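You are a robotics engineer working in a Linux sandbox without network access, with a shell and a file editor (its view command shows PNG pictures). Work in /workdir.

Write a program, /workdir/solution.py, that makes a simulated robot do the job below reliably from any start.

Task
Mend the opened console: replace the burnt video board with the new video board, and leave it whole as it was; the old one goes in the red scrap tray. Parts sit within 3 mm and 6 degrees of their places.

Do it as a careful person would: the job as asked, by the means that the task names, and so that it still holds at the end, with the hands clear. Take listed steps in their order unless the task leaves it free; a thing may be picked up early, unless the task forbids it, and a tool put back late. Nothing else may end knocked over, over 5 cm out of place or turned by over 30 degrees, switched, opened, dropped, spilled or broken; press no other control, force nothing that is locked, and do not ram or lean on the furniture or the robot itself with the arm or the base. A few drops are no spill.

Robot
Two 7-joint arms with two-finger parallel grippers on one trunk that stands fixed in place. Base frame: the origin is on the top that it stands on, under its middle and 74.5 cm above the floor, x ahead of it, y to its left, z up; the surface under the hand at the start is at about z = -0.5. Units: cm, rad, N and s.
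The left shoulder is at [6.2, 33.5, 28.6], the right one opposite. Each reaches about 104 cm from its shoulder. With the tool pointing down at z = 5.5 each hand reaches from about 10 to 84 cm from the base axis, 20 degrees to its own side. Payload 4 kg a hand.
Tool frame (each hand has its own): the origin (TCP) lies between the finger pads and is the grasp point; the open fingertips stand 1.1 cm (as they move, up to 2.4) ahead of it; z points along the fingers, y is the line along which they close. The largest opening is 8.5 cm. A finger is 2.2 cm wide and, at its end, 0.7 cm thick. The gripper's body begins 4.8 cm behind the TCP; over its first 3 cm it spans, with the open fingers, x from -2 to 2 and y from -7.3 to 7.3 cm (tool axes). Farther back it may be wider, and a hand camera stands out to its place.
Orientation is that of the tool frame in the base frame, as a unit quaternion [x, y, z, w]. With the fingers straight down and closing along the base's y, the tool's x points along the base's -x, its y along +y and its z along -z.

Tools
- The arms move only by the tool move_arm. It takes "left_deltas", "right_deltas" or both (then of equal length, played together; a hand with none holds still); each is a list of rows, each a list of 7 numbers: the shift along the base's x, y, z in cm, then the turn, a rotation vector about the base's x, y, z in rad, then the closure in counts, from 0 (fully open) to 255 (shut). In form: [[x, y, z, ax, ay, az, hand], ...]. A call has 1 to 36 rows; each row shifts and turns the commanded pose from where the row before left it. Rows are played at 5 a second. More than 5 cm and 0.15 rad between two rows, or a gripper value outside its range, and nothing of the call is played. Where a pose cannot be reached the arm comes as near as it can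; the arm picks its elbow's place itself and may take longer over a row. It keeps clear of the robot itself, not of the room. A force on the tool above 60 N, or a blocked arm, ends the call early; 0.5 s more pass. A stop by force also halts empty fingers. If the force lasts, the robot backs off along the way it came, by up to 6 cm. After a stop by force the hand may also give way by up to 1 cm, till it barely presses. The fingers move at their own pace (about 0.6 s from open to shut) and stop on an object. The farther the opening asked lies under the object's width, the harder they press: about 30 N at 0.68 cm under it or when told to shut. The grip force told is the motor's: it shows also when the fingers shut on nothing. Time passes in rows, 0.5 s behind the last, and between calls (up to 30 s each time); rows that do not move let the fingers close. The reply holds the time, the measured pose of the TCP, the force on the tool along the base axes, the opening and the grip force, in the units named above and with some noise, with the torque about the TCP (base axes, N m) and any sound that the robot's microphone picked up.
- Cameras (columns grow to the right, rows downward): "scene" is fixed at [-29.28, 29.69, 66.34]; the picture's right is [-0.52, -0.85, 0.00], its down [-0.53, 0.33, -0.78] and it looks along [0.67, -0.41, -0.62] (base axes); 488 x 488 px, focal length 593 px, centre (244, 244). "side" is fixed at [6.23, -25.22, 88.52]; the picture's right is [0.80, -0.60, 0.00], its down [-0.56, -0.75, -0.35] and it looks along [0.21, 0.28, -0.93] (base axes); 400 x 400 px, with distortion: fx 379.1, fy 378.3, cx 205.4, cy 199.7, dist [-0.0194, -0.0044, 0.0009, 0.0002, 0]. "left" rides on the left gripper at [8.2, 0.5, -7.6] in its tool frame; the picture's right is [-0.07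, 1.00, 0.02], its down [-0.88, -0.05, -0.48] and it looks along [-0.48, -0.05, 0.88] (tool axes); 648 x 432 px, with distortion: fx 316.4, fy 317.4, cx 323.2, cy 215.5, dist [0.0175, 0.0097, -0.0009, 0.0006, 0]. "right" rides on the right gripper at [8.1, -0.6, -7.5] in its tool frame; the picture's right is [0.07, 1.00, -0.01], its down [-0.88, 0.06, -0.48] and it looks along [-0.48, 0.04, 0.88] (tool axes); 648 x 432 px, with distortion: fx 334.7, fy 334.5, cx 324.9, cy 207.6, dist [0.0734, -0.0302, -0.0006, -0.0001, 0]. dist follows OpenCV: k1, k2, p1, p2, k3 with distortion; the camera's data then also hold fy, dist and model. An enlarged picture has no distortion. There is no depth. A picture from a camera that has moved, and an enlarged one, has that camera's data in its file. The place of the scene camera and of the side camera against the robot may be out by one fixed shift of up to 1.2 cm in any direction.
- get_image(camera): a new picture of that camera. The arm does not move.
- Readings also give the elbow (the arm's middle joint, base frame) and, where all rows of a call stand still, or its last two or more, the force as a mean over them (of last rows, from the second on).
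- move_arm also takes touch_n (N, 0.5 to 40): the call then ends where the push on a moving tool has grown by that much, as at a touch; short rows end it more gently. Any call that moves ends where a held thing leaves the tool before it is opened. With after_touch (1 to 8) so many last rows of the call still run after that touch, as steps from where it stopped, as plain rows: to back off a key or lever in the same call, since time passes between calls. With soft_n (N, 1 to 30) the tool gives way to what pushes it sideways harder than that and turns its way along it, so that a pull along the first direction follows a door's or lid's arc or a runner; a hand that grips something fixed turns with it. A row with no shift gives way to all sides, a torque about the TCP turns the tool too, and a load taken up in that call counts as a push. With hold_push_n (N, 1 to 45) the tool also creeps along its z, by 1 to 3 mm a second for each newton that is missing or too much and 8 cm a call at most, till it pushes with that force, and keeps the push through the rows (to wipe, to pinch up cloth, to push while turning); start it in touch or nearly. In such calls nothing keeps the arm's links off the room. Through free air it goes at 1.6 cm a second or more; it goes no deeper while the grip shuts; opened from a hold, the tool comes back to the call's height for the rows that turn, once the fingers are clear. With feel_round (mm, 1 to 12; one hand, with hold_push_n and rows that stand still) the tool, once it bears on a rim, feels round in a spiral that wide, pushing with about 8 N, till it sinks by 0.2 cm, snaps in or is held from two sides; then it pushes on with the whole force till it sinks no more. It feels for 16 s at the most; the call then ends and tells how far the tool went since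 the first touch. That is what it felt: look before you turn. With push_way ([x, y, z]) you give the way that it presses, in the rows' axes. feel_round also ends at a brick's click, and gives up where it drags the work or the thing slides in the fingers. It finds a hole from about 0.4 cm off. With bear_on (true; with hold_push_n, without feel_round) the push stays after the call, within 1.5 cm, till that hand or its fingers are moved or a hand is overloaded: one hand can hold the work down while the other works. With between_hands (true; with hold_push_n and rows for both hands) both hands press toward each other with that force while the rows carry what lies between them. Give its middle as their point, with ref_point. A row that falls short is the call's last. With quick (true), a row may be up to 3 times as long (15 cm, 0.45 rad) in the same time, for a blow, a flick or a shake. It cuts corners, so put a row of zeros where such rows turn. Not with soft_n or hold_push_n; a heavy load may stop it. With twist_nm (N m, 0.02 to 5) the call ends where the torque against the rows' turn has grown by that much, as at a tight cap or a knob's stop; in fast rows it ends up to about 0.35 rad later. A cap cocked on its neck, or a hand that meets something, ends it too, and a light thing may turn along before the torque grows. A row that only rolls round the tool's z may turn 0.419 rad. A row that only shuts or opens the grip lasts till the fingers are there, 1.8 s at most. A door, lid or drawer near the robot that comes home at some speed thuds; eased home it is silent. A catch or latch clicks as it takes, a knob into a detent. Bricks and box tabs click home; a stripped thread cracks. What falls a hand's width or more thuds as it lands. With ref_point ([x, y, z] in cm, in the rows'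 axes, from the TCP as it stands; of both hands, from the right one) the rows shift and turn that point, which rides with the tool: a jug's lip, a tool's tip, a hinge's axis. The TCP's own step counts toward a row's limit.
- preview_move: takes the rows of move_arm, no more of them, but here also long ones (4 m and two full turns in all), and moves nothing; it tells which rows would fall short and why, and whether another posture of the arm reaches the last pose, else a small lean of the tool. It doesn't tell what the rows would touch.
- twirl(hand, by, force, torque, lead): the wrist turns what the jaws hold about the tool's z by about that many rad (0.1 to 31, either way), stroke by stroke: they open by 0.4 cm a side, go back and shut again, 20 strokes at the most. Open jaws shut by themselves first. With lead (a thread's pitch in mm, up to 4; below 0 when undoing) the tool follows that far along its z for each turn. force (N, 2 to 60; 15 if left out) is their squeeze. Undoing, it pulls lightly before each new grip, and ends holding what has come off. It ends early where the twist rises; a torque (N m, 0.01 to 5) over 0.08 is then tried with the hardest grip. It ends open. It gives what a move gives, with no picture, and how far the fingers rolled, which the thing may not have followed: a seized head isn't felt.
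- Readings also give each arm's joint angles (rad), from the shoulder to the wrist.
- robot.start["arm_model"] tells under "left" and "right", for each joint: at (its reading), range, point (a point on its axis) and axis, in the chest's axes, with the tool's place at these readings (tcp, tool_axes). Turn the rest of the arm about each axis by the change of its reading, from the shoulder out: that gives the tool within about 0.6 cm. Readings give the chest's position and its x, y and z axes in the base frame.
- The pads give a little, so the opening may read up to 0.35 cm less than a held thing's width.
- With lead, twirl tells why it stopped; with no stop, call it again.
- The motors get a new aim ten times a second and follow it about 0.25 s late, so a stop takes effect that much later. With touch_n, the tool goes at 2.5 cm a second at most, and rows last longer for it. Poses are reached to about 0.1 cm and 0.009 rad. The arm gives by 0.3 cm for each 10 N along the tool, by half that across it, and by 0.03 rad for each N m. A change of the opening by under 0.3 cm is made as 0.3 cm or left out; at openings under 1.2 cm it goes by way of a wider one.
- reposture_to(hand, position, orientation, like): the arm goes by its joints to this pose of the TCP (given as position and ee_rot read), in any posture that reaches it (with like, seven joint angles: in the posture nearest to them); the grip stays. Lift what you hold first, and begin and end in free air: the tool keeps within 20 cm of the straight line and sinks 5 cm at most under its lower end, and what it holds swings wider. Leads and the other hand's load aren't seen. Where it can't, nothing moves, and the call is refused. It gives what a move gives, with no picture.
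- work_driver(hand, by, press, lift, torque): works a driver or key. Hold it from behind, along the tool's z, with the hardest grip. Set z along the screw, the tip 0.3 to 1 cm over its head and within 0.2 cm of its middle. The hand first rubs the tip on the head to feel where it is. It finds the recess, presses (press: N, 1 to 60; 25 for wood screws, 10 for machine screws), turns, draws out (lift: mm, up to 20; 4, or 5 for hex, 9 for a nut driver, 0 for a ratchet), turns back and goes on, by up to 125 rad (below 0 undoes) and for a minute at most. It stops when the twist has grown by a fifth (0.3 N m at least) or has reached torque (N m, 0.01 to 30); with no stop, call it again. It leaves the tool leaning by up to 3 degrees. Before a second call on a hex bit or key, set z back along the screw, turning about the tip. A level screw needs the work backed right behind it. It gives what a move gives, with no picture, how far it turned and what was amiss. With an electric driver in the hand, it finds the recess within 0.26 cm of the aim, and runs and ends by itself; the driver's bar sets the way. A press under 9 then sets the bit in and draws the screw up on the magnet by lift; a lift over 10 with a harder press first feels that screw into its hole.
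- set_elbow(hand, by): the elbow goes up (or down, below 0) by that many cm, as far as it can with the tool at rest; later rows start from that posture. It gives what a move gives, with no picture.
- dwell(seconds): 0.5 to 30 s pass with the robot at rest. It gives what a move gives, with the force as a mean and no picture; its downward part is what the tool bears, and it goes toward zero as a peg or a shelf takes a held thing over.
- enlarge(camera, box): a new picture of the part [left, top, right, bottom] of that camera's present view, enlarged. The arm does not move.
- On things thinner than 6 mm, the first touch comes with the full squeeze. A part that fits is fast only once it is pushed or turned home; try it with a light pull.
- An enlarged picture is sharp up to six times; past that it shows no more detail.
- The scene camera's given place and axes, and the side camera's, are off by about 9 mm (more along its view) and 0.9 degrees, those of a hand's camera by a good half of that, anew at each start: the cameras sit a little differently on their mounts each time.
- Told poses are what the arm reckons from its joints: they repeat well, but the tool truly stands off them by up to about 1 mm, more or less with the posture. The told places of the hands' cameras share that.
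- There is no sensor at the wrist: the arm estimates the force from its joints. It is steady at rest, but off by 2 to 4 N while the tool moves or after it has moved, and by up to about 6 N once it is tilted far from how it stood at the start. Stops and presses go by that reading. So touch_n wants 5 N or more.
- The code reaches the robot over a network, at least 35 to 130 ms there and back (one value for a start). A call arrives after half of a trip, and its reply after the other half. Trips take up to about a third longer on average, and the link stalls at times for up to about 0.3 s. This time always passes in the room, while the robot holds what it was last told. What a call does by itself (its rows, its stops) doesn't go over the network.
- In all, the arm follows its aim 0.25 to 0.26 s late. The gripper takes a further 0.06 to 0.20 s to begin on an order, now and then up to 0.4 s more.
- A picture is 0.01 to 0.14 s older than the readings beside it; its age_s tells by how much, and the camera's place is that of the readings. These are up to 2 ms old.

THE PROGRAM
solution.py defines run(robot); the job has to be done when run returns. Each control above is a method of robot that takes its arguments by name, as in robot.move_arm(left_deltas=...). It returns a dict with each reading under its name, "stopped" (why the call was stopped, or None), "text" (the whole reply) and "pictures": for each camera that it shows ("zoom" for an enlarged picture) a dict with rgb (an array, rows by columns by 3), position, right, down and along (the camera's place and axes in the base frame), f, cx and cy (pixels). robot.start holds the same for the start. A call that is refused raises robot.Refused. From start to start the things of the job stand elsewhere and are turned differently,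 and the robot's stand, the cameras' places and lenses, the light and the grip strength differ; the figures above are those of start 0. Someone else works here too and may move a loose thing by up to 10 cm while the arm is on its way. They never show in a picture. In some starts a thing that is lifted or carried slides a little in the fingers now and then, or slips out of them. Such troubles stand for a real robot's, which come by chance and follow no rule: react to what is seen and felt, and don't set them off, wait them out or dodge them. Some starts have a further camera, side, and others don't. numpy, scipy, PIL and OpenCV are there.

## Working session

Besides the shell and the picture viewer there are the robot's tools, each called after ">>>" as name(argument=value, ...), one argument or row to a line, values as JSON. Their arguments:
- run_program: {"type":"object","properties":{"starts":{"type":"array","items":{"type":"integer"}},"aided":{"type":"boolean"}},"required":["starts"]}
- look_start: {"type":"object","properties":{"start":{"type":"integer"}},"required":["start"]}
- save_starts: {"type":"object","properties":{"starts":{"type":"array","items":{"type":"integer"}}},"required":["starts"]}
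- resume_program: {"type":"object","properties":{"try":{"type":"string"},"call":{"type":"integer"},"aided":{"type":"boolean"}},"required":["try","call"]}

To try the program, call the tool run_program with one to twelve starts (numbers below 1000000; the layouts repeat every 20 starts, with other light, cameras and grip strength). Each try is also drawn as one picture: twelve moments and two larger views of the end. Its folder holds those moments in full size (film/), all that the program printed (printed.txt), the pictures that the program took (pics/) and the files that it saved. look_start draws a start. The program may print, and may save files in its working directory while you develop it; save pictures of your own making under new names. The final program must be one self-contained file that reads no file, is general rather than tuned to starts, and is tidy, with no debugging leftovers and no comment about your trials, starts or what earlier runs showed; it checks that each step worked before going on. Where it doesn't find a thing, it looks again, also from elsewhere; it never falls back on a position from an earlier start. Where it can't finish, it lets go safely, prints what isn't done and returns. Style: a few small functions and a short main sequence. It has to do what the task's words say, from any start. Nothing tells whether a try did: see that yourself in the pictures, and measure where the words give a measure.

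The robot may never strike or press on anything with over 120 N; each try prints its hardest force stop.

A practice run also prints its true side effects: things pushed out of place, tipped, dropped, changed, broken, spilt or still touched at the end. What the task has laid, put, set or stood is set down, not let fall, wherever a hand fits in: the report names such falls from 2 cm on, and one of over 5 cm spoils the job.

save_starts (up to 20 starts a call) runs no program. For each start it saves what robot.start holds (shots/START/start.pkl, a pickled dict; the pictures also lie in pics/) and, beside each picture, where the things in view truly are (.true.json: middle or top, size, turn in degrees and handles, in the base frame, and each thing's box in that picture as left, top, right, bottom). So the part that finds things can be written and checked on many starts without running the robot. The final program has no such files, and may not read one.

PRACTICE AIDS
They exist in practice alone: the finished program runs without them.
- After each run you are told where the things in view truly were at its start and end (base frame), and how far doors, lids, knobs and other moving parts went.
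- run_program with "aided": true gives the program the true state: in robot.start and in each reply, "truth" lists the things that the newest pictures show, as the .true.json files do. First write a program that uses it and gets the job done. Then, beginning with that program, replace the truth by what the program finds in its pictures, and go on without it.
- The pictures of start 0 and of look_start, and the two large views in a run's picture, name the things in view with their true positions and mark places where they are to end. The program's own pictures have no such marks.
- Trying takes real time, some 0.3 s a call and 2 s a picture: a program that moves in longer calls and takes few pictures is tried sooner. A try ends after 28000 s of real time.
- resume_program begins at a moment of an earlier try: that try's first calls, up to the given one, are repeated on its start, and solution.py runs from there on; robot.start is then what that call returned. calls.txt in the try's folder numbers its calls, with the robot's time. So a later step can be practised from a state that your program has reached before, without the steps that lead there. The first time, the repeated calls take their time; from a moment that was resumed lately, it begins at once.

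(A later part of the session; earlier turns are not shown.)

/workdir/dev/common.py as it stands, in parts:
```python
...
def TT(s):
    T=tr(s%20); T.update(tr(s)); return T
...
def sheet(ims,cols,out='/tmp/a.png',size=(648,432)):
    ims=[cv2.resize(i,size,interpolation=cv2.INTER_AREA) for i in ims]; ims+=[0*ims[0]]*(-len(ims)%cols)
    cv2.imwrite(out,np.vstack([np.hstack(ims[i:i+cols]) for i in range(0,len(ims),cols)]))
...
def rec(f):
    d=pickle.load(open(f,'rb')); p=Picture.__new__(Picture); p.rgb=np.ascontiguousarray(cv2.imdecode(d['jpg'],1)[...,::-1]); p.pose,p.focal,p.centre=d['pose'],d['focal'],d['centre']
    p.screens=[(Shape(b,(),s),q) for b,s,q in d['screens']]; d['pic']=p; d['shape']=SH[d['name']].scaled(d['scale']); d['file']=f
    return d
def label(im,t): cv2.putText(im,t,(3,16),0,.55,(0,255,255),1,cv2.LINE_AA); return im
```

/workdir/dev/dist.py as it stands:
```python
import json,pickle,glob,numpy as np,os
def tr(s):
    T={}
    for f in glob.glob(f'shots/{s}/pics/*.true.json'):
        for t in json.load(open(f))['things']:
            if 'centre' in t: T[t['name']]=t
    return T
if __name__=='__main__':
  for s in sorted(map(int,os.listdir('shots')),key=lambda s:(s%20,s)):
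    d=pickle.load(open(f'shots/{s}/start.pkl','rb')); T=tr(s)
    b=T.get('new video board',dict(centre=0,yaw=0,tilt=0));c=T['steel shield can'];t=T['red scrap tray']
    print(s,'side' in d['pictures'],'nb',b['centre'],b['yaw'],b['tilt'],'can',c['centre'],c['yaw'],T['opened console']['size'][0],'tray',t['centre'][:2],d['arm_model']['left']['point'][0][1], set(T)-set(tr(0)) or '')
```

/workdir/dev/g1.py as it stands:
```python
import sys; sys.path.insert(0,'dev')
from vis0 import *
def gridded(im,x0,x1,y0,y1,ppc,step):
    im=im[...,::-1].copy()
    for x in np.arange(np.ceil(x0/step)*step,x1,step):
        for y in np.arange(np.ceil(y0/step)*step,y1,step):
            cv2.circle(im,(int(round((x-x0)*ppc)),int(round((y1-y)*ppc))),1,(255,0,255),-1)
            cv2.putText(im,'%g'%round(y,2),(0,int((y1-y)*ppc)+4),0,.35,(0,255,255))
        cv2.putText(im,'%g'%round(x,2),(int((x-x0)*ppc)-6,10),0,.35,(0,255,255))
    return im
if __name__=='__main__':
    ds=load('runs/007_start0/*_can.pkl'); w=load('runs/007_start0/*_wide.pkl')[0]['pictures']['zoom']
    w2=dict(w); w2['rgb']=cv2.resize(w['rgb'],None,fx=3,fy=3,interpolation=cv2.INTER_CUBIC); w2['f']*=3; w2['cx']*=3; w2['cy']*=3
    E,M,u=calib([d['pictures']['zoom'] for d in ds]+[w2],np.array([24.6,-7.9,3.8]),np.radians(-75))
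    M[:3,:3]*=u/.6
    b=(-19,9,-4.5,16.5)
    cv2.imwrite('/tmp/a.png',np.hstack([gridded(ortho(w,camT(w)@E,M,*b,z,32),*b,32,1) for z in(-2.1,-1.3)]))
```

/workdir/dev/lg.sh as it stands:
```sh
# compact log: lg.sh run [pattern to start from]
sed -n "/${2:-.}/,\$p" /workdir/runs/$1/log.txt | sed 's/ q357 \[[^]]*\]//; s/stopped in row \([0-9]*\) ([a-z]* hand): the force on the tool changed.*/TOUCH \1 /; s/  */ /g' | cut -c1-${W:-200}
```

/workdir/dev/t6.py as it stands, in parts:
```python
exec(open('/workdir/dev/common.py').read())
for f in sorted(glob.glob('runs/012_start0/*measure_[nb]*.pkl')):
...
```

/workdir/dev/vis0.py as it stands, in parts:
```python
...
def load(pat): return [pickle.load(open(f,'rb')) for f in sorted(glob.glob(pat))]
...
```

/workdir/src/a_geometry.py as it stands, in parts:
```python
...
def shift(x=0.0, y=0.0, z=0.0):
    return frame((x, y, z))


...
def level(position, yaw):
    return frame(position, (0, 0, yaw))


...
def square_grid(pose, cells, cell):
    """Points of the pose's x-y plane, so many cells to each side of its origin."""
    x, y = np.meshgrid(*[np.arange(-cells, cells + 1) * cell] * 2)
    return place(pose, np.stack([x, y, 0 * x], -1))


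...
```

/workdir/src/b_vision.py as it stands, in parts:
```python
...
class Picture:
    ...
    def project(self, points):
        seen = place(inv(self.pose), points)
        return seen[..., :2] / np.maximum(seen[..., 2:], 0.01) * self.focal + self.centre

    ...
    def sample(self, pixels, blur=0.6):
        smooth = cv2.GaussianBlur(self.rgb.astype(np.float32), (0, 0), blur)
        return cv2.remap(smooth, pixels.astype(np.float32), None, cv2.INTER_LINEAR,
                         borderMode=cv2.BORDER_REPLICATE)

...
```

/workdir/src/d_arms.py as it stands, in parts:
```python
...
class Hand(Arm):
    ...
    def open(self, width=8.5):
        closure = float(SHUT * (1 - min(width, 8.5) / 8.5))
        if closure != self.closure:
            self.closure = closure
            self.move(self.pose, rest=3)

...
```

View /tmp/a.png

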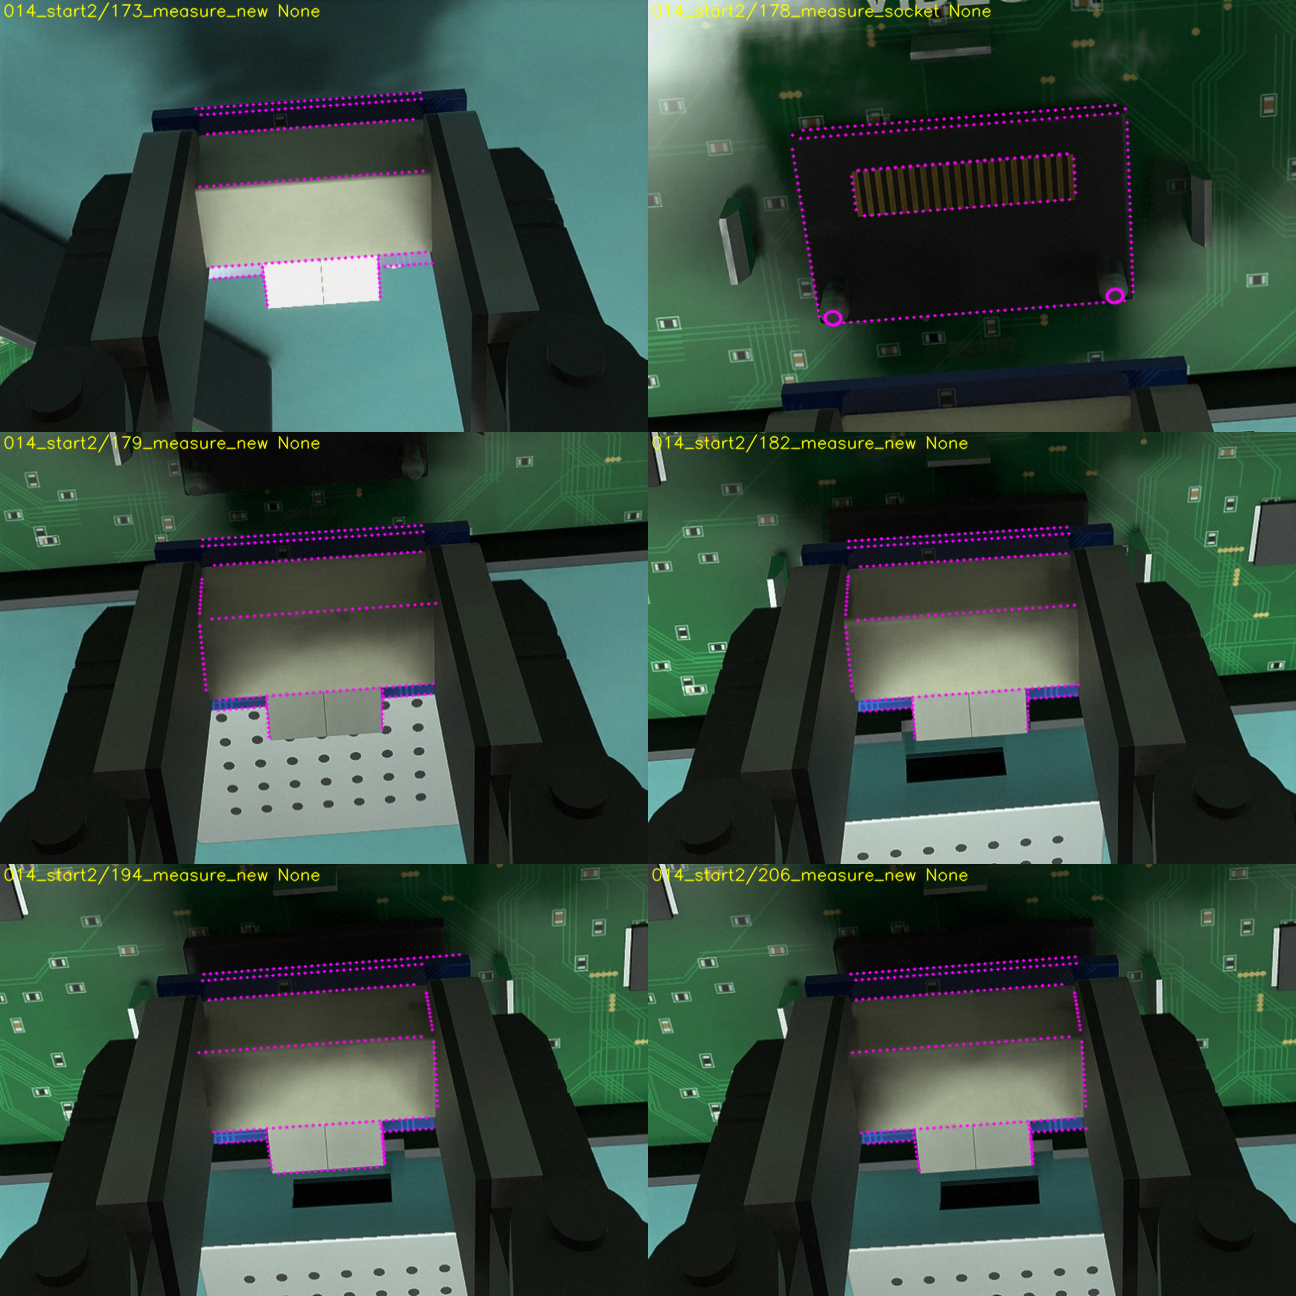

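```bash
cd /workdir && grep -n "CAMERA" runs/014_start2/log.txt | cut -c1-400; echo; sed -n '/> hold_console_down/,$p' runs/014_start11/log.txt | sed 's/  */ /g' | cut -c1-260 | head -50
```

```text
29: 28  36.5   CAMERA [ 0.22  0.06 -0.1 ] [31.45 -6.47 1.50] y-87.9 t0.0 1.0046 {'name': 'steel shield can', 'centre': [31.4, -6.5, 2.5], 'size': [5.4, 4.2, 2.1], 'yaw': -88.0, 'tilt': 0, 'foot_top_z': [1.5, 3.6]}
58: 57  76.3   CAMERA [-0.25 -0.35  0.22] [31.43 -6.48 1.38] y-87.8 t0.0 1.0020 {'name': 'steel shield can', 'centre': [31.4, -6.5, 2.5], 'size': [5.4, 4.2, 2.1], 'yaw': -88.0, 'tilt': 0, 'foot_top_z': [1.5, 3.6]}

 84 114.9 > hold_console_down right
 84 114.9 choose hold_console_down 192 room 4.6 0.1s
 85 116.9 move r [0. 0. 0.] -> [26.04, -12.28, 14.56] F [1.1, 1.2, 1.7] w 0.0 q357 [-0.03 0.01 -0.01] 
 86 118.6 repo r dq 0.02 -> [31.49, -7.98, 14.55] F [-2.2, -1.8, 2.4] w 0.0 q357 [-0.02 0.01 0.29] 
 87 120.2 repo r dq 0.03 -> [37.04, -3.76, 14.52] F [-1.1, -1.0, 1.4] w 0.0 q357 [-0.03 0.02 0.6 ] 
 88 122.4 repo r dq 0.02 -> [37.03, -3.74, 13.05] F [-1.9, -0.1, 0.6] w 0.0 q357 [-0.02 -0.48 0.3 ] 
 89 126.0 repo r dq 0.02 -> [37.05, -3.7, 11.58] F [-2.7, 2.6, 1.8] w 0.0 q357 [-0.02 -1.48 0.48] 
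 90 129.6 repo r dq 1.84 -> [39.04, -6.76, 5.76] F [-2.6, -0.2, 0.8] w 0.0 q357 [-0.67 -1.04 -0.47] stopped (right hand): the arm was blocked (upper arm on something outside); the commanded pose is now the measured one the right upper arm leant on something, u
 90 129.6 TROUBLE in hold_console_down a move was stopped: stopped (right hand): the arm was blocked (upper arm on something outside); the commanded pose is now the measured one
 90 129.6 TROUBLE in pull_out a move was stopped: stopped (right hand): the arm was blocked (upper arm on something outside); the commanded pose is now the measured one
 90 129.6 TROUBLE in pick_up a move was stopped: stopped (right hand): the arm was blocked (upper arm on something outside); the commanded pose is now the measured one
 90 129.6 TROUBLE in take_off_can a move was stopped: stopped (right hand): the arm was blocked (upper arm on something outside); the commanded pose is now the measured one
 90 129.6 > empty_hands
 91 131.3 move l [0. 0. 0.] -> [47.5, 8.29, 5.26] F [-0.2, -2.4, 0.7] w 7.12 q357 [ 0.05 -0.04 -2.35] the right upper arm leant on something, up to 8 N hardest press of base, trunk or arm so far: 40 N stops so far: 1
 92 132.9 move l [-0.01 -0.01 3. ] -> [47.52, 8.3, 8.28] F [-1.1, -1.0, 0.1] w 7.12 q357 [ 0.06 -0.05 -2.35] the right upper arm leant on something, up to 9 N hardest press of base, trunk or arm so far: 40 N stops so far: 1
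 93 134.3 move l [0. 0. 8.35] -> [47.49, 8.3, 16.6] F [-0.9, 0.2, 0.1] w 7.12 q357 [ 0.08 -0.04 -2.35] the right upper arm leant on something, up to 12 N hardest press of base, trunk or arm so far: 40 N stops so far: 1
 94 136.8 move r [ 0. 0. 10.84] -> [39.05, -6.87, 16.57] F [-2.8, -0.5, 0.3] w 0.0 q357 [ 0.5 -0.77 -0.83] the right upper arm leant on something, up to 10 N hardest press of base, trunk or arm so far: 40 N stops so far: 1
 94 136.8 > find_seat
 94 136.8 > find console
 94 136.8 choose best_view 48 room 3.9 0.0s
 95 138.3 repo l dq 0.04 -> [47.49, 8.3, 25.01] F [0.4, -0.9, 1.3] w 7.12 q357 [ 0.04 -0.01 -2.38] hardest press of base, trunk or arm so far: 40 N stops so far: 1
 96 139.3 repo l dq 0.03 -> [51.13, 11.77, 24.93] F [-1.8, -0.6, 2.0] w 7.12 q357 [ 0.03 -0.02 -2.39] hardest press of base, trunk or arm so far: 40 N stops so far: 1
 97 140.3 move l [0.03 0.01 0.03] -> [51.16, 11.85, 24.92] F [-0.6, -0.6, 1.6] w 7.12 q357 [ 0.03 -0.01 -2.39] hardest press of base, trunk or arm so far: 40 N stops so far: 1
 98 141.9 move l [0. 0. 0.] -> [51.17, 11.84, 25.04] F [-0.1, -0.7, 0.5] w 8.52 q357 [ 0.03 -0.01 -2.39] hardest press of base, trunk or arm so far: 40 N stops so far: 1
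 99 141.9 match green reach 5 0.79 [47.26 7.12 2.42] y-160.0 t0.0
 99 141.9 SPOT console [47.53 8.32 2.32] y-163.7 t0.0 => [47.26 7.12 2.42] y-160.0 t0.0 [] TRUE d [ 0.05 -0.93 0.01] y -164.0 t 0
 99 141.9 choose best_view 48 room 3.8 0.0s
100 143.7 repo l dq 0.02 -> [47.72, 8.5, 25.05] F [-0.3, 0.1, 1.2] w 8.52 q357 [ 0.02 -0.01 -2.09] hardest press of base, trunk or arm so far: 40 N stops so far: 1
101 145.1 repo l dq 0.03 -> [47.71, 8.55, 17.43] F [0.0, 0.1, 1.0] w 8.52 q357 [ 0.03 -0.02 -2.08] hardest press of base, trunk or arm so far: 40 N stops so far: 1
102 146.5 repo l dq 0.03 -> [47.71, 8.49, 9.87] F [-1.2, -0.8, 1.9] w 8.52 q357 [ 0.03 -0.03 -2.07] hardest press of base, trunk or arm so far: 40 N stops so far: 1
103 147.4 move l [0.03 0. 0.01] -> [47.71, 8.48, 9.91] F [-1.4, -0.8, 1.4] w 8.52 q357 [ 0.04 -0.02 -2.08] hardest press of base, trunk or arm so far: 40 N stops so far: 1
104 147.4 MEASURE shield can [47.53 8.32 2.32] y-163.7 t0.0 => [47.54 8.33 2.34] y-163.7 t0.1 [] TRUE d [ 0.04 0.03 -0.06] y -164.0 t 0
104 147.4 > take_off_can
104 147.4 > free_place left
104 147.4 choose best_view 48 room 3.8 0.0s
105 148.8 repo l dq 0.01 -> [47.68, 8.51, 16.25] F [0.2, 0.1, -0.2] w 8.52 q357 [ 0.01 -0.01 -2.1 ] hardest press of base, trunk or arm so far: 40 N stops so far: 1
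106 149.9 repo l dq 0.02 -> [46.73, 13.91, 16.23] F [-0.5, -1.2, -0.9] w 8.52 q357 [ 0.02 -0.02 -1.99] hardest press of base, trunk or arm so far: 40 N stops so far: 1
107 151.0 repo l dq 0.03 -> [45.73, 19.28, 16.25] F [-0.9, -0.2, 1.1] w 8.52 q357 [ 0.03 -0.02 -1.88] hardest press of base, trunk or arm so far: 40 N stops so far: 1
108 152.0 move l [-0.01 -0.03 -0.02] -> [45.72, 19.23, 16.22] F [-0.4, -0.4, 1.3] w 8.52 q357 [ 0.03 -0.02 -1.88] hardest press of base, trunk or arm so far: 40 N stops so far: 1
109 152.0 choose free_place 249 room 4.0 0.1s
109 152.0 > pick_up shield can
109 152.0 choose pick_up 2 room 3.8 0.0s
109 152.0 > take_hold left shield can
110 153.7 repo l dq 0.01 -> [46.64, 13.76, 16.24] F [-0.4, 0.5, 0.5] w 8.52 q357 [ 0.01 -0. -2.14] hardest press of base, trunk or arm so far: 40 N stops so far: 1
111 155.1 repo l dq 0.05 -> [47.51, 8.3, 16.18] F [-1.3, 0.7, 1.6] w 8.52 q357 [ 0.05 -0.03 -2.36] hardest press of base, trunk or arm so far: 40 N stops so far: 1
112 156.5 repo l dq 0.05 -> [47.58, 8.36, 8.76] F [-2.8, -0.5, 0.2] w 8.52 q357 [ 0.05 -0.04 -2.34] hardest press of base, trunk or arm so far: 40 N stops so far: 1
113 157.5 move l [-0.04 -0.03 0.05] -> [47.45, 8.28, 8.82] F [-1.0, 0.7, 0.0] w 8.52 q357 [ 0.06 -0.05 -2.35] hardest press of base, trunk or arm so far: 40 N stops so far: 1
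114 159.2 move l [0. 0. 0.] -> [47.46, 8.28, 8.82] F [-1.0, 0.6, -0.1] w 7.12 q357 [ 0.06 -0.05 -2.35] hardest press of base, trunk or arm so far: 40 N stops so far: 1
115 159.2 MEASURE shield can [47.54 8.33 2.34] y-163.7 t0.0 => [47.52 8.32 2.36] y-163.7 t0.1 [] TRUE d [ 0.02 0.02 -0.03] y -164.0 t 0
116 160.5 move l [ 0.06 0.03 -1.88] -> [47.56, 8.35, 6.98] F [-2.2, -1.4, 1.0] w 7.12 q357 [ 0.03 -0.03 -2.36] hardest press of base, trunk or arm so far: 40 N stops so far: 1
```

```bash
cd /workdir && sh dev/lg.sh 014_start3 "> scrap_burnt" | sed -n '/> pull_out/,/> find_seat/p' | head -50; echo ======; sh dev/lg.sh 014_start18 "> pull_out" | head -40
```

```text
120 162.1 > pull_out left
120 162.1 > hold_console_down right
120 162.1 choose hold_console_down 192 room 5.0 0.1s
121 163.5 repo r dq 0.01 -> [41.05, -15.15, 11.13] F [-1.2, -1.3, -0.3] w 0.0 
122 165.0 repo r dq 0.01 -> [41.03, -15.1, 11.15] F [-0.4, -1.1, 0.0] w 0.0 
123 166.0 repo r dq 0.02 -> [39.68, -17.59, 11.14] F [-0.9, 0.9, 0.0] w 0.0 
124 167.8 repo r dq 0.01 -> [39.73, -17.61, 10.37] F [-0.3, -1.3, 0.5] w 0.0 
125 169.3 repo r dq 0.01 -> [39.7, -17.59, 9.63] F [-0.8, -1.3, 1.2] w 0.0 
126 170.3 move r [ 0.01 -0.02 0.02] -> [39.7, -17.6, 9.64] F [-0.9, -1.3, 1.2] w 0.0 
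127 171.5 repo r dq 0.01 -> [36.32, -12.07, 6.59] F [-1.1, -2.6, -0.1] w 0.0 
128 172.6 move r [-0.59 1.09 -1.53] -> [35.8, -11.02, 5.04] F [0.3, -2.1, -0.4] w 0.0 
129 174.7 move r [ 0. 0. -1.8] -> [35.83, -11.02, 4.38] F [-2.4, -1.6, 2.1] w 0.0 TOUCH 7 
130 177.0 move r [0. 0. 0.] -> [35.84, -11.04, 4.35] F [-4.4, -4.7, 29.0] w 0.0 
131 178.4 move l [0. 0. 0.3] -> [32.59, -3.89, 4.97] F [1.9, -0.9, -9.0] w 3.26 
132 179.9 move l [ 0.02 -0.03 0.3 ] -> [32.59, -3.89, 4.97] F [2.7, -2.2, -16.5] w 3.26 
133 181.4 move l [ 0.03 -0.06 0.3 ] -> [32.61, -3.87, 4.97] F [1.6, -1.1, -23.1] w 3.26 
134 183.0 move l [ 0.01 -0.03 0.3 ] -> [32.62, -3.87, 5.02] F [3.8, -0.3, -26.3] w 3.26 
135 184.6 move l [ 0.06 -0.02 0.3 ] -> [32.65, -3.87, 5.14] F [4.8, -1.9, -30.3] w 3.26 
136 185.4 move l [ 0.08 -0.05 0.3 ] -> [32.79, -3.99, 5.64] F [2.9, -0.2, 2.3] w 3.26 stopped in row 2 (right hand): the force on the tool passed its limit at 60 N (the readings are from after the sto
137 187.4 move r [0. 0. 3.] -> [35.9, -11.01, 7.43] F [-1.5, -0.6, -1.9] w 0.0 stops so far: 1, the hardest at 60 N
138 188.7 repo r dq 0.00 -> [39.94, -17.68, 12.05] F [-1.3, 0.1, -0.7] w 0.0 stops so far: 1, the hardest at 60 N
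138 188.7 TROUBLE in pull_out a move was stopped: stopped in row 2 (right hand): the force on the tool passed its limit at 60 N (the readings are from after the stop); the commanded pose is now the me
138 188.7 TROUBLE in pick_up a move was stopped: stopped in row 2 (right hand): the force on the tool passed its limit at 60 N (the readings are from after the stop); the commanded pose is now the mea
138 188.7 TROUBLE in scrap_burnt_board a move was stopped: stopped in row 2 (right hand): the force on the tool passed its limit at 60 N (the readings are from after the stop); the commanded pose is n
138 188.7 > empty_hands
139 190.3 move l [0. 0. 0.] -> [32.63, -3.89, 5.44] F [2.6, -0.7, -1.0] w 4.22 stops so far: 1, the hardest at 60 N
140 191.8 move l [-0.01 -0.05 3. ] -> [32.67, -3.9, 8.38] F [0.8, -0.5, -0.5] w 4.22 stops so far: 1, the hardest at 60 N
141 193.2 move l [0. 0. 7.73] -> [32.65, -3.86, 16.11] F [-0.1, -0.3, -1.5] w 4.22 stops so far: 1, the hardest at 60 N
142 194.3 move r [0. 0. 4.1] -> [39.86, -17.7, 16.1] F [-0.9, -1.3, -0.9] w 0.0 stops so far: 1, the hardest at 60 N
142 194.3 > find_seat
168 223.6 > pull_out left
168 223.6 > hold_console_down right
168 223.6 choose hold_console_down 192 room 5.0 0.1s
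169 224.9 repo r dq 0.00 -> [39.9, -17.68, 16.1] F [-1.6, -1.8, 0.3] w 0.0 stops so far: 1, the hardest at 60 N
170 226.2 repo r dq 0.01 -> [39.84, -17.67, 16.01] F [-2.4, -1.6, -0.2] w 0.0 stops so far: 1, the hardest at 60 N
171 227.7 repo r dq 0.01 -> [39.86, -17.69, 16.1] F [-1.3, -0.8, 0.0] w 0.0 stops so far: 1, the hardest at 60 N
172 228.5 repo r dq 0.01 -> [39.65, -17.57, 16.1] F [0.1, -1.3, 0.6] w 0.0 stops so far: 1, the hardest at 60 N
173 229.9 repo r dq 0.02 -> [39.66, -17.55, 13.99] F [-0.8, -1.0, 1.3] w 0.0 stops so far: 1, the hardest at 60 N
174 231.3 repo r dq 0.01 -> [39.67, -17.59, 11.83] F [-2.3, -1.4, -0.1] w 0.0 stops so far: 1, the hardest at 60 N
175 232.6 repo r dq 0.02 -> [39.62, -17.56, 9.72] F [-0.2, -2.1, 0.8] w 0.0 stops so far: 1, the hardest at 60 N
176 233.5 move r [ 0.02 -0.04 0.02] -> [39.71, -17.63, 9.72] F [0.1, -0.6, 1.0] w 0.0 stops so far: 1, the hardest at 60 N
177 234.7 repo r dq 0.01 -> [36.31, -12.07, 6.66] F [-0.4, -1.4, 0.4] w 0.0 stops so far: 1, the hardest at 60 N
178 235.9 move r [-0.59 1.13 -1.51] -> [35.76, -10.94, 5.19] F [-1.1, -1.6, 1.4] w 0.0 stops so far: 1, the hardest at 60 N
179 238.3 move r [ 0. 0. -1.8] -> [35.79, -10.98, 4.36] F [-0.2, -1.1, 1.2] w 0.0 TOUCH 10 
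180 240.7 move r [0. 0. 0.] -> [35.78, -10.98, 4.33] F [-2.6, -4.2, 30.0] w 0.0 stops so far: 1, the hardest at 60 N
181 242.0 move l [0. 0. 0.3] -> [32.72, -3.81, 5.37] F [0.0, -0.5, -1.6] w 3.26 stops so far: 1, the hardest at 60 N
182 243.6 move l [ 0.01 -0.01 0.3 ] -> [32.73, -3.81, 5.65] F [0.6, -0.8, -2.3] w 3.26 stops so far: 1, the hardest at 60 N
183 244.5 move l [-0.01 0.02 -0.07] -> [32.73, -3.81, 5.65] F [0.6, -0.7, -2.3] w 3.26 stops so far: 1, the hardest at 60 N
184 246.7 move l [0. 0. 1.27] -> [32.72, -3.8, 6.91] F [0.1, -0.5, -2.6] w 3.26 stops so far: 1, the hardest at 60 N
185 248.6 move r [0. 0. 3.] -> [35.74, -10.95, 6.13] F [-1.7, -1.3, -1.4] w 0.0 stops so far: 1, the hardest at 60 N
======
 84 109.1 > pull_out left
 84 109.1 > hold_console_down right
 84 109.1 choose hold_console_down 192 room 0.6 0.1s
 85 111.2 move r [0. 0. 0.] -> [39.98, -7.73, 14.8] F [0.3, -0.3, 1.5] w 0.0 
 86 115.3 repo r dq 0.01 -> [35.82, 0.06, 14.75] F [0.6, -1.9, 1.3] w 0.0 
 87 119.5 repo r dq 0.02 -> [31.8, 8.0, 14.81] F [-1.0, -0.6, 1.5] w 0.0 
 88 121.3 repo r dq 0.02 -> [31.78, 8.02, 13.04] F [-1.2, 0.1, 1.5] w 0.0 
 89 124.3 repo r dq 0.04 -> [31.73, 7.95, 11.23] F [0.6, -0.2, 2.7] w 0.0 
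 90 125.3 move r [ 0.05 0.01 -0.01] -> [31.74, 7.96, 11.24] F [0.9, -0.4, 2.8] w 0.0 
 91 126.5 repo r dq 0.04 -> [36.03, 10.15, 7.65] F [-0.6, 0.2, 2.0] w 0.0 
 92 127.7 move r [ 0.84 0.49 -1.69] -> [36.77, 10.67, 6.01] F [-0.4, 1.1, 1.2] w 0.0 
 93 130.6 move r [ 0. 0. -1.8] -> [36.89, 10.66, 4.89] F [0.0, 0.2, 1.8] w 0.0 TOUCH 11 
 94 132.9 move r [0. 0. 0.] -> [36.9, 10.67, 4.86] F [-5.0, -4.9, 30.4] w 0.0 
 95 134.3 move l [0. 0. 0.3] -> [41.26, 16.53, 5.41] F [1.8, 0.4, -8.6] w 5.35 
 96 135.9 move l [ 0.02 -0.01 0.3 ] -> [41.33, 16.5, 6.02] F [0.4, 0.7, -0.5] w 5.35 heard: pop
 97 136.9 move l [ 0.05 -0.02 0.01] -> [41.32, 16.51, 6.0] F [0.4, 0.7, -0.5] w 5.35 
 98 138.9 move l [0. 0. 1.22] -> [41.42, 16.63, 6.57] F [2.7, 0.0, -3.2] w 5.35 TOUCH 7 
 99 140.8 move r [0. 0. 3.] -> [36.86, 10.6, 6.59] F [1.4, 0.2, 0.8] w 0.0 
100 142.3 repo r dq 0.01 -> [31.72, 7.88, 11.82] F [1.1, 0.1, -0.1] w 0.0 
100 142.3 TROUBLE in pull_out the shield can does not come off
100 142.3 TROUBLE in pick_up the shield can does not come off
100 142.3 TROUBLE in take_off_can the shield can does not come off
100 142.3 > empty_hands
101 144.1 move l [0. 0. 0.] -> [41.38, 16.58, 6.61] F [1.9, 1.2, 0.3] w 6.8 
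102 145.6 move l [-0.01 -0.01 3. ] -> [41.34, 16.58, 9.65] F [1.1, 1.2, -0.5] w 6.8 
103 147.0 move l [0. 0. 7.17] -> [41.36, 16.53, 16.8] F [-0.2, 1.1, -1.6] w 6.8 
104 148.2 move r [0. 0. 5.01] -> [31.69, 7.91, 16.89] F [1.0, 0.6, 2.0] w 0.0 
104 148.2 > find_seat
104 148.2 > find console
104 148.2 choose best_view 48 room 3.8 0.0s
105 149.6 repo l dq 0.03 -> [41.36, 16.52, 24.01] F [1.4, 0.1, 0.1] w 6.8 
106 151.0 repo l dq 0.05 -> [46.73, 11.54, 23.96] F [0.2, 0.6, 0.9] w 6.8 
107 152.4 repo l dq 0.02 -> [52.02, 6.55, 23.9] F [0.1, 1.1, -0.3] w 6.8 
108 153.4 move l [0.03 0.06 0.06] -> [52.01, 6.66, 24.03] F [0.0, 1.3, -0.4] w 6.8 
109 155.0 move l [0. 0. 0.] -> [52.12, 6.66, 24.04] F [0.0, 1.2, -0.4] w 8.51 
110 155.0 match green reach 5 0.58 [41.15 16.25 2.51] y-150.0 t0.0
110 155.0 SPOT console [41.26 16.54 2.43] y-152.3 t0.0 => [41.15 16.25 2.51] y-150.0 t0.0 [] TRUE d [-0.01 -0.05 0.16] y -152.0 t 0
110 155.0 choose best_view 48 room 3.8 0.0s
111 156.6 repo l dq 0.04 -> [46.85, 11.8, 24.07] F [0.7, 1.3, 0.0] w 8.51 
112 157.9 repo l dq 0.04 -> [41.52, 16.97, 24.06] F [2.0, 0.8, -0.6] w 8.51 
```

```bash
cd /workdir && grep "^136" runs/014_start3/log.txt | head -1; cat > /tmp/top.py <<'E'
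exec(open('/workdir/dev/common.py').read())
d=rec('runs/014_start2/233_spot_console.pkl'); p=d['pic']
C=level((31.48,-6.44,1.53),np.radians(-87.8))
g=square_grid(C@shift(-5,6),280,0.05)
im=p.sample(p.project(g),0.3)[::-1,:,::-1].astype(np.uint8).copy()
im=cv2.resize(im,None,fx=2,fy=2,interpolation=cv2.INTER_CUBIC)
for x in range(-18,10,2): cv2.putText(im,str(x),(int((x+5+14)*40)-8,1110),0,.5,(0,0,255),1); cv2.line(im,(int((x+19)*40),1080),(int((x+19)*40),1095),(0,0,255))
for y in range(-6,20,2): cv2.putText(im,str(y),(0,int((20-y)*40)+4),0,.5,(0,0,255),1)
cv2.imwrite('/tmp/a.png',im)
E
python /tmp/top.py; ls runs/014_start3 runs/014_start3/film | head -80
```

```text
136 185.4     move l [ 0.08 -0.05  0.3 ] -> [32.79, -3.99, 5.64] F [2.9, -0.2, 2.3] w 3.26 q357 [-0.02  0.04  2.22] stopped in row 2 (right hand): the force on the tool passed its limit at 60 N (the readings are from after the stop); the commanded pose is now the me heard: pop stops so far: 1, the hardest at 60 N
runs/014_start3:
008_spot_console.pkl
074_measure_shield.pkl
094_measure_shield.pkl
110_spot_scrap.pkl
117_measure_burnt.pkl
147_spot_console.pkl
152_measure_burnt.pkl
158_spot_scrap.pkl
165_measure_burnt.pkl
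187_measure_burnt.pkl
194_spot_scrap.pkl
202_spot_scrap.pkl
206_spot_burnt.pkl
207_measure_burnt.pkl
216_spot_new.pkl
217_measure_new.pkl
223_measure_new.pkl
228_measure_new.pkl
234_measure_socket.pkl
235_measure_new.pkl
238_measure_new.pkl
240_measure_new.pkl
242_measure_new.pkl
252_measure_new.pkl
257_spot_shield.pkl
262_measure_shield.pkl
275_spot_console.pkl
280_measure_new.pkl
293_spot_shield.pkl
298_measure_shield.pkl
303_measure_shield.pkl
308_measure_new.pkl
309_measure_shield.pkl
312_measure_shield.pkl
314_measure_shield.pkl
321_measure_shield.pkl
calls.txt
film
film.png
log.txt
pics
printed.txt
solution.py

runs/014_start3/film:
00_0s.png
01_17s.png
02_44s.png
03_67s.png
04_95s.png
05_121s.png
06_141s.png
07_177s.png
08_220s.png
09_275s.png
10_342s.png
11_411s.png
```

View /tmp/a.png

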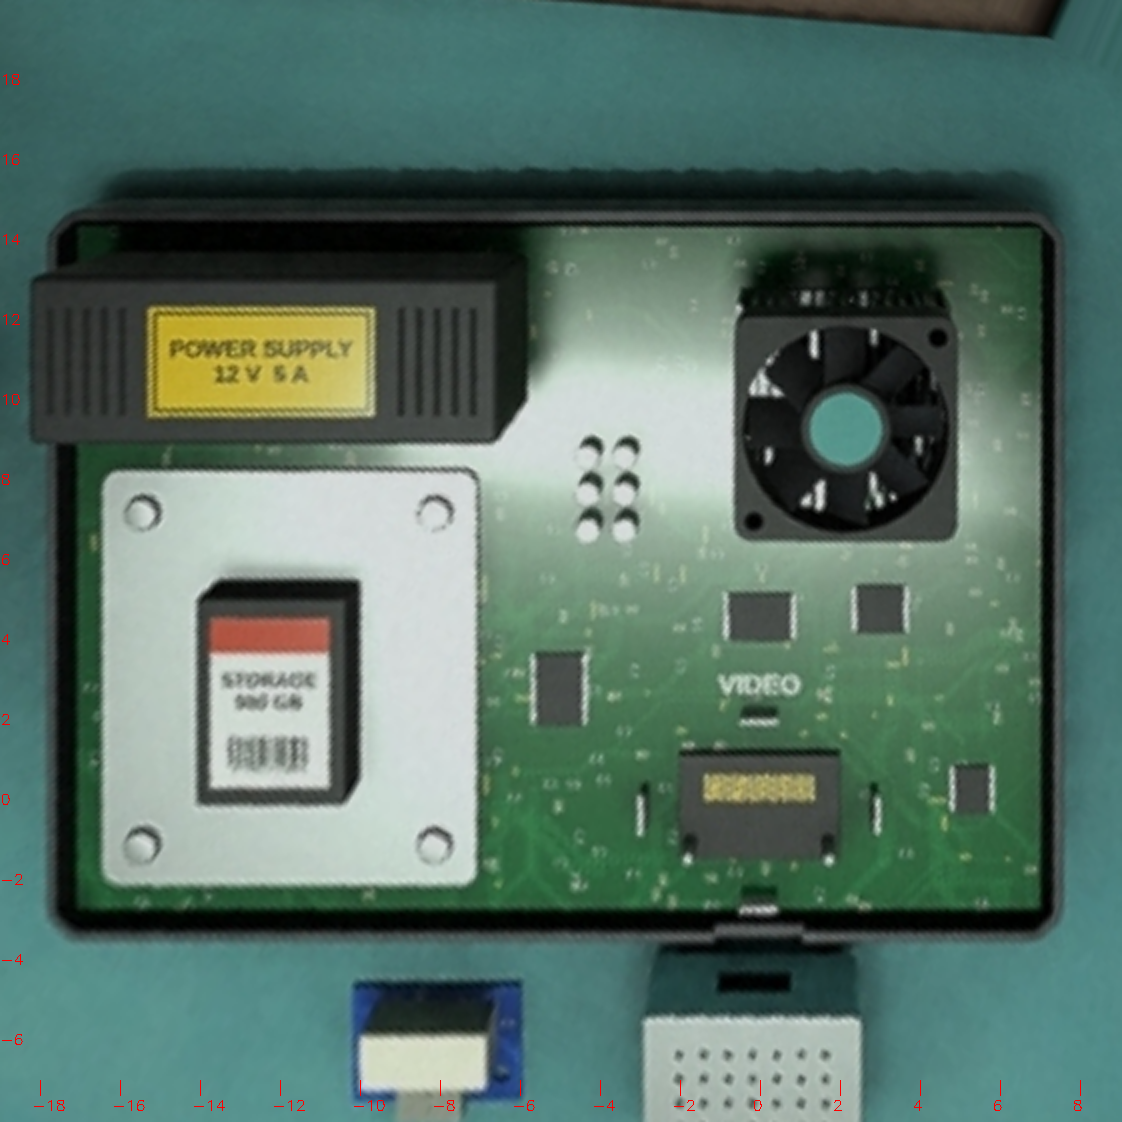

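```bash
cd /workdir && cat > /tmp/top.py <<'E'
exec(open('/workdir/dev/common.py').read())
for k,v in TT(2).items(): print(k,v)
ims=[]
for r in sorted(glob.glob('runs/014*')):
    f=sorted(glob.glob(r+'/*spot_console.pkl'))[0]
    d=rec(f); p=d['pic']; s=int(r.split('start')[1]); t=TT(s)['steel shield can']
    C=level((*t['centre'][:2],t['foot_top_z'][0]),np.radians(t['yaw']))
    g=square_grid(C@shift(-5,6),215,0.065)
    ims.append(label(p.sample(p.project(g),0.3)[::-1,:,::-1].astype(np.uint8).copy(),str(s)))
sheet(ims,3,size=(431,431))
E
python /tmp/top.py
```

```text
new video board {'name': 'new video board', 'centre': [37.4, -20.5, 0.9], 'size': [4.4, 3.0, 1.4], 'yaw': -120.0, 'tilt': 17, 'foot_top_z': [-0.2, 2.0], 'box': [-23, 56, 25, 104]}
steel shield can {'name': 'steel shield can', 'centre': [31.4, -6.5, 2.5], 'size': [5.4, 4.2, 2.1], 'yaw': -88.0, 'tilt': 0, 'foot_top_z': [1.5, 3.6], 'box': [60, -12, 148, 39]}
red scrap tray {'name': 'red scrap tray', 'centre': [38.2, 20.7, 1.1], 'size': [11.6, 8.8, 2.6], 'yaw': 83.0, 'tilt': 0, 'foot_top_z': [-0.2, 2.3], 'box': [340, 35, 478, 146]}
opened console {'name': 'opened console', 'centre': [37.1, -1.3, 2.2], 'size': [25.1, 18.1, 4.9], 'yaw': -88.0, 'tilt': 0, 'foot_top_z': [-0.2, 4.7], 'box': [16, -12, 313, 174]}
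video board leaflet {'name': 'video board leaflet', 'centre': [62.2, -4.5, 12.3], 'size': [42.0, 19.3, 26.5], 'yaw': -92.0, 'tilt': 0, 'foot_top_z': [-1.0, 25.6], 'box': [-24, 207, 367, 446]}
teal job board {'name': 'teal job board', 'centre': [34.3, -2.4, -0.2], 'size': [75.8, 34.0, 1.5], 'yaw': -92.0, 'tilt': 0, 'foot_top_z': [-1.0, 0.5], 'box': [-24, -11, 576, 217]}
```

View /tmp/a.png

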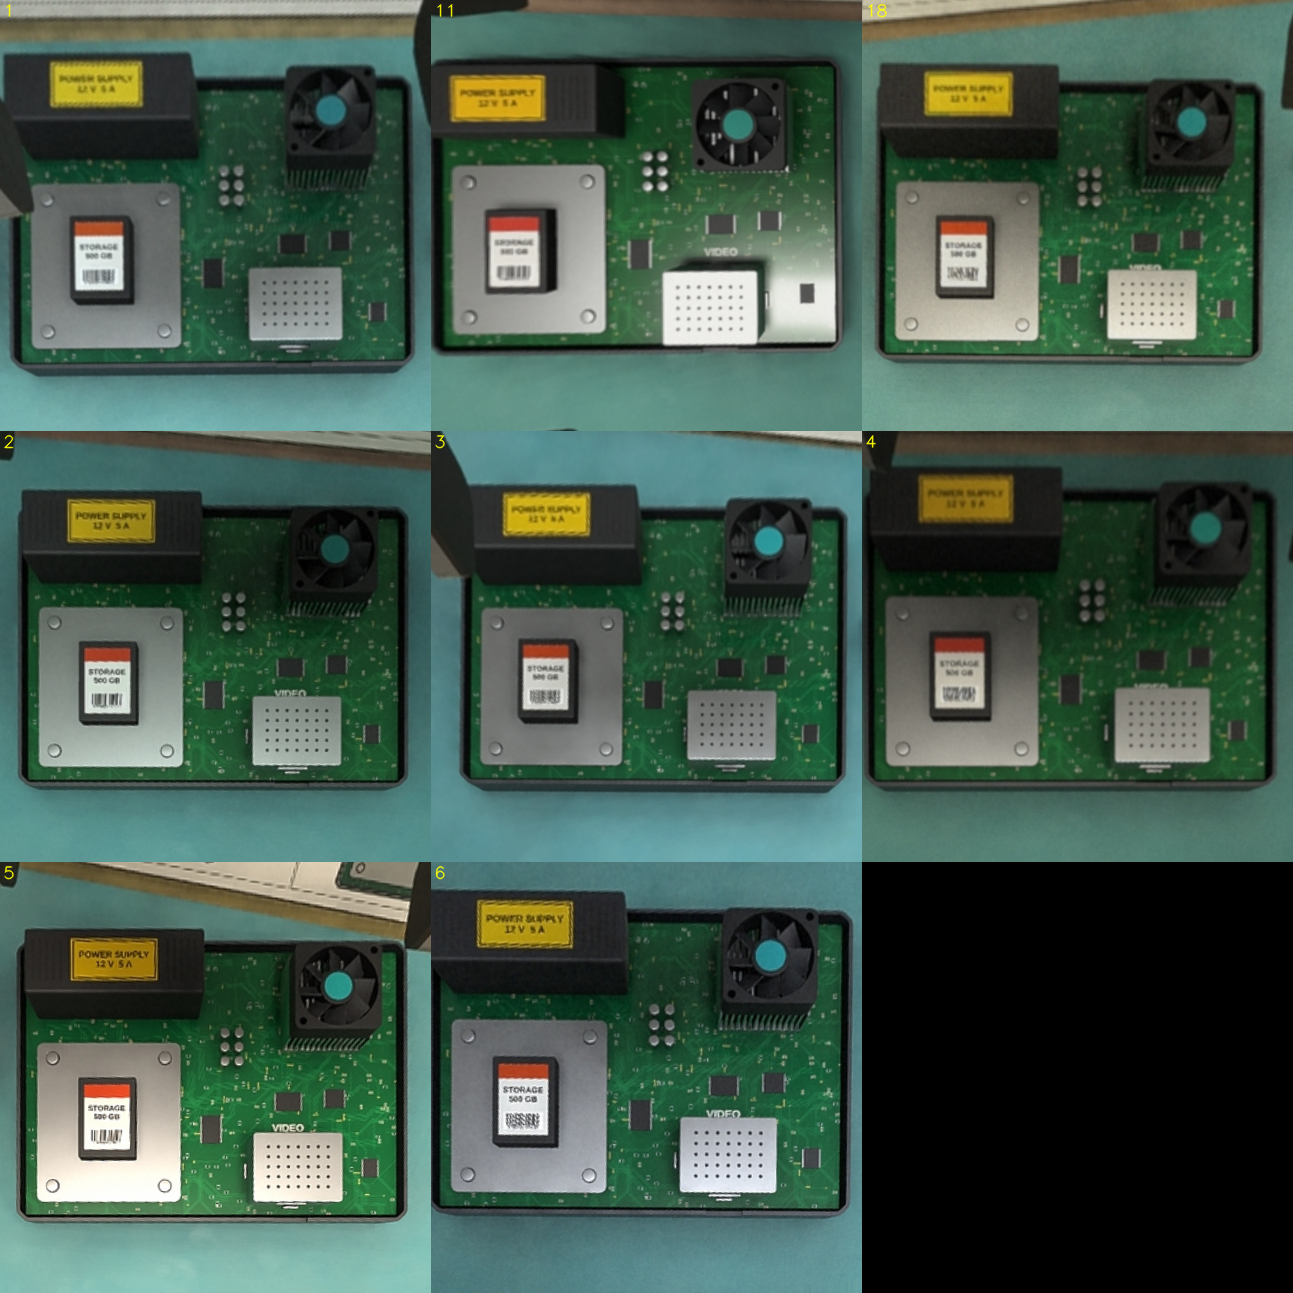

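```bash
cd /workdir && cat dev/g2.py | head -60; python - <<'E'
import pickle
s=pickle.load(open('/workdir/shots/18/start.pkl','rb')); print(s['arm_model']['right']['range'])
E
sed -n '94,100p' runs/014_start18/calls.txt | cut -c1-400; ls runs/014_start18/film
```

```text
import sys; sys.path.insert(0,'dev')
from g1 import *
np.set_printoptions(suppress=True,linewidth=150)
Z=lambda p:[d['pictures']['zoom'] for d in load(p)]
calib(Z('runs/008_start0/*_can.pkl'),np.array([24.6,-7.9,3.8]),np.radians(-75))
calib(Z('runs/007_start0/*_can.pkl'),np.array([24.6,-7.9,3.8]),np.radians(-75))
E0,M,u=calib(Z('runs/006_start0/*_can.pkl')+Z('runs/006_start0/*_canpre.pkl'),np.array([24.6,-7.9,3.8]),np.radians(-75))
E,_,u=calib(Z('runs/009_start0/*_can.pkl'),np.array([17.4,-9.8,2.2]),np.radians(-75))
M[:3,:3]*=.937
b=(-3.3,3.3,-2.6,2.6);S=Z('runs/009_start0/*_socket.pkl')
r1=np.hstack([gridded(ortho(w,camT(w)@E0,M,*b,z,90),*b,90,.5) for w,z in((S[1],-1.8),(S[0],-1.8),(S[0],-1.15))])
N=Z('runs/009_start0/*_new.pkl'); B=vT([34.08,-19.37,.22,0,0,np.radians(41)]);B[:3,:3]*=.937
r2=np.hstack([gridded(ortho(w,camT(w)@E0,B,*b,z,90),*b,90,.5) for w,z in((N[1],.16),(N[5],.16),(N[5],1.4))])
cv2.imwrite('/tmp/a.png',np.vstack([r1,r2]))
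[[-3.05433, 3.05433], [-2.19911, 2.19911], [-3.05433, 3.05433], [0.03491, 2.53073], [-3.05433, 3.05433], [-2.04204, 2.04204], [-3.05433, 3.05433]]
94 132.9 s move_arm
95 134.3 s move_arm
96 135.9 s move_arm
97 136.9 s move_arm
98 138.9 s move_arm
99 140.8 s move_arm
100 142.3 s reposture_to
00_0s.png
01_18s.png
02_50s.png
03_77s.png
04_100s.png
05_127s.png
06_168s.png
07_213s.png
08_265s.png
09_322s.png
10_416s.png
11_498s.png
```

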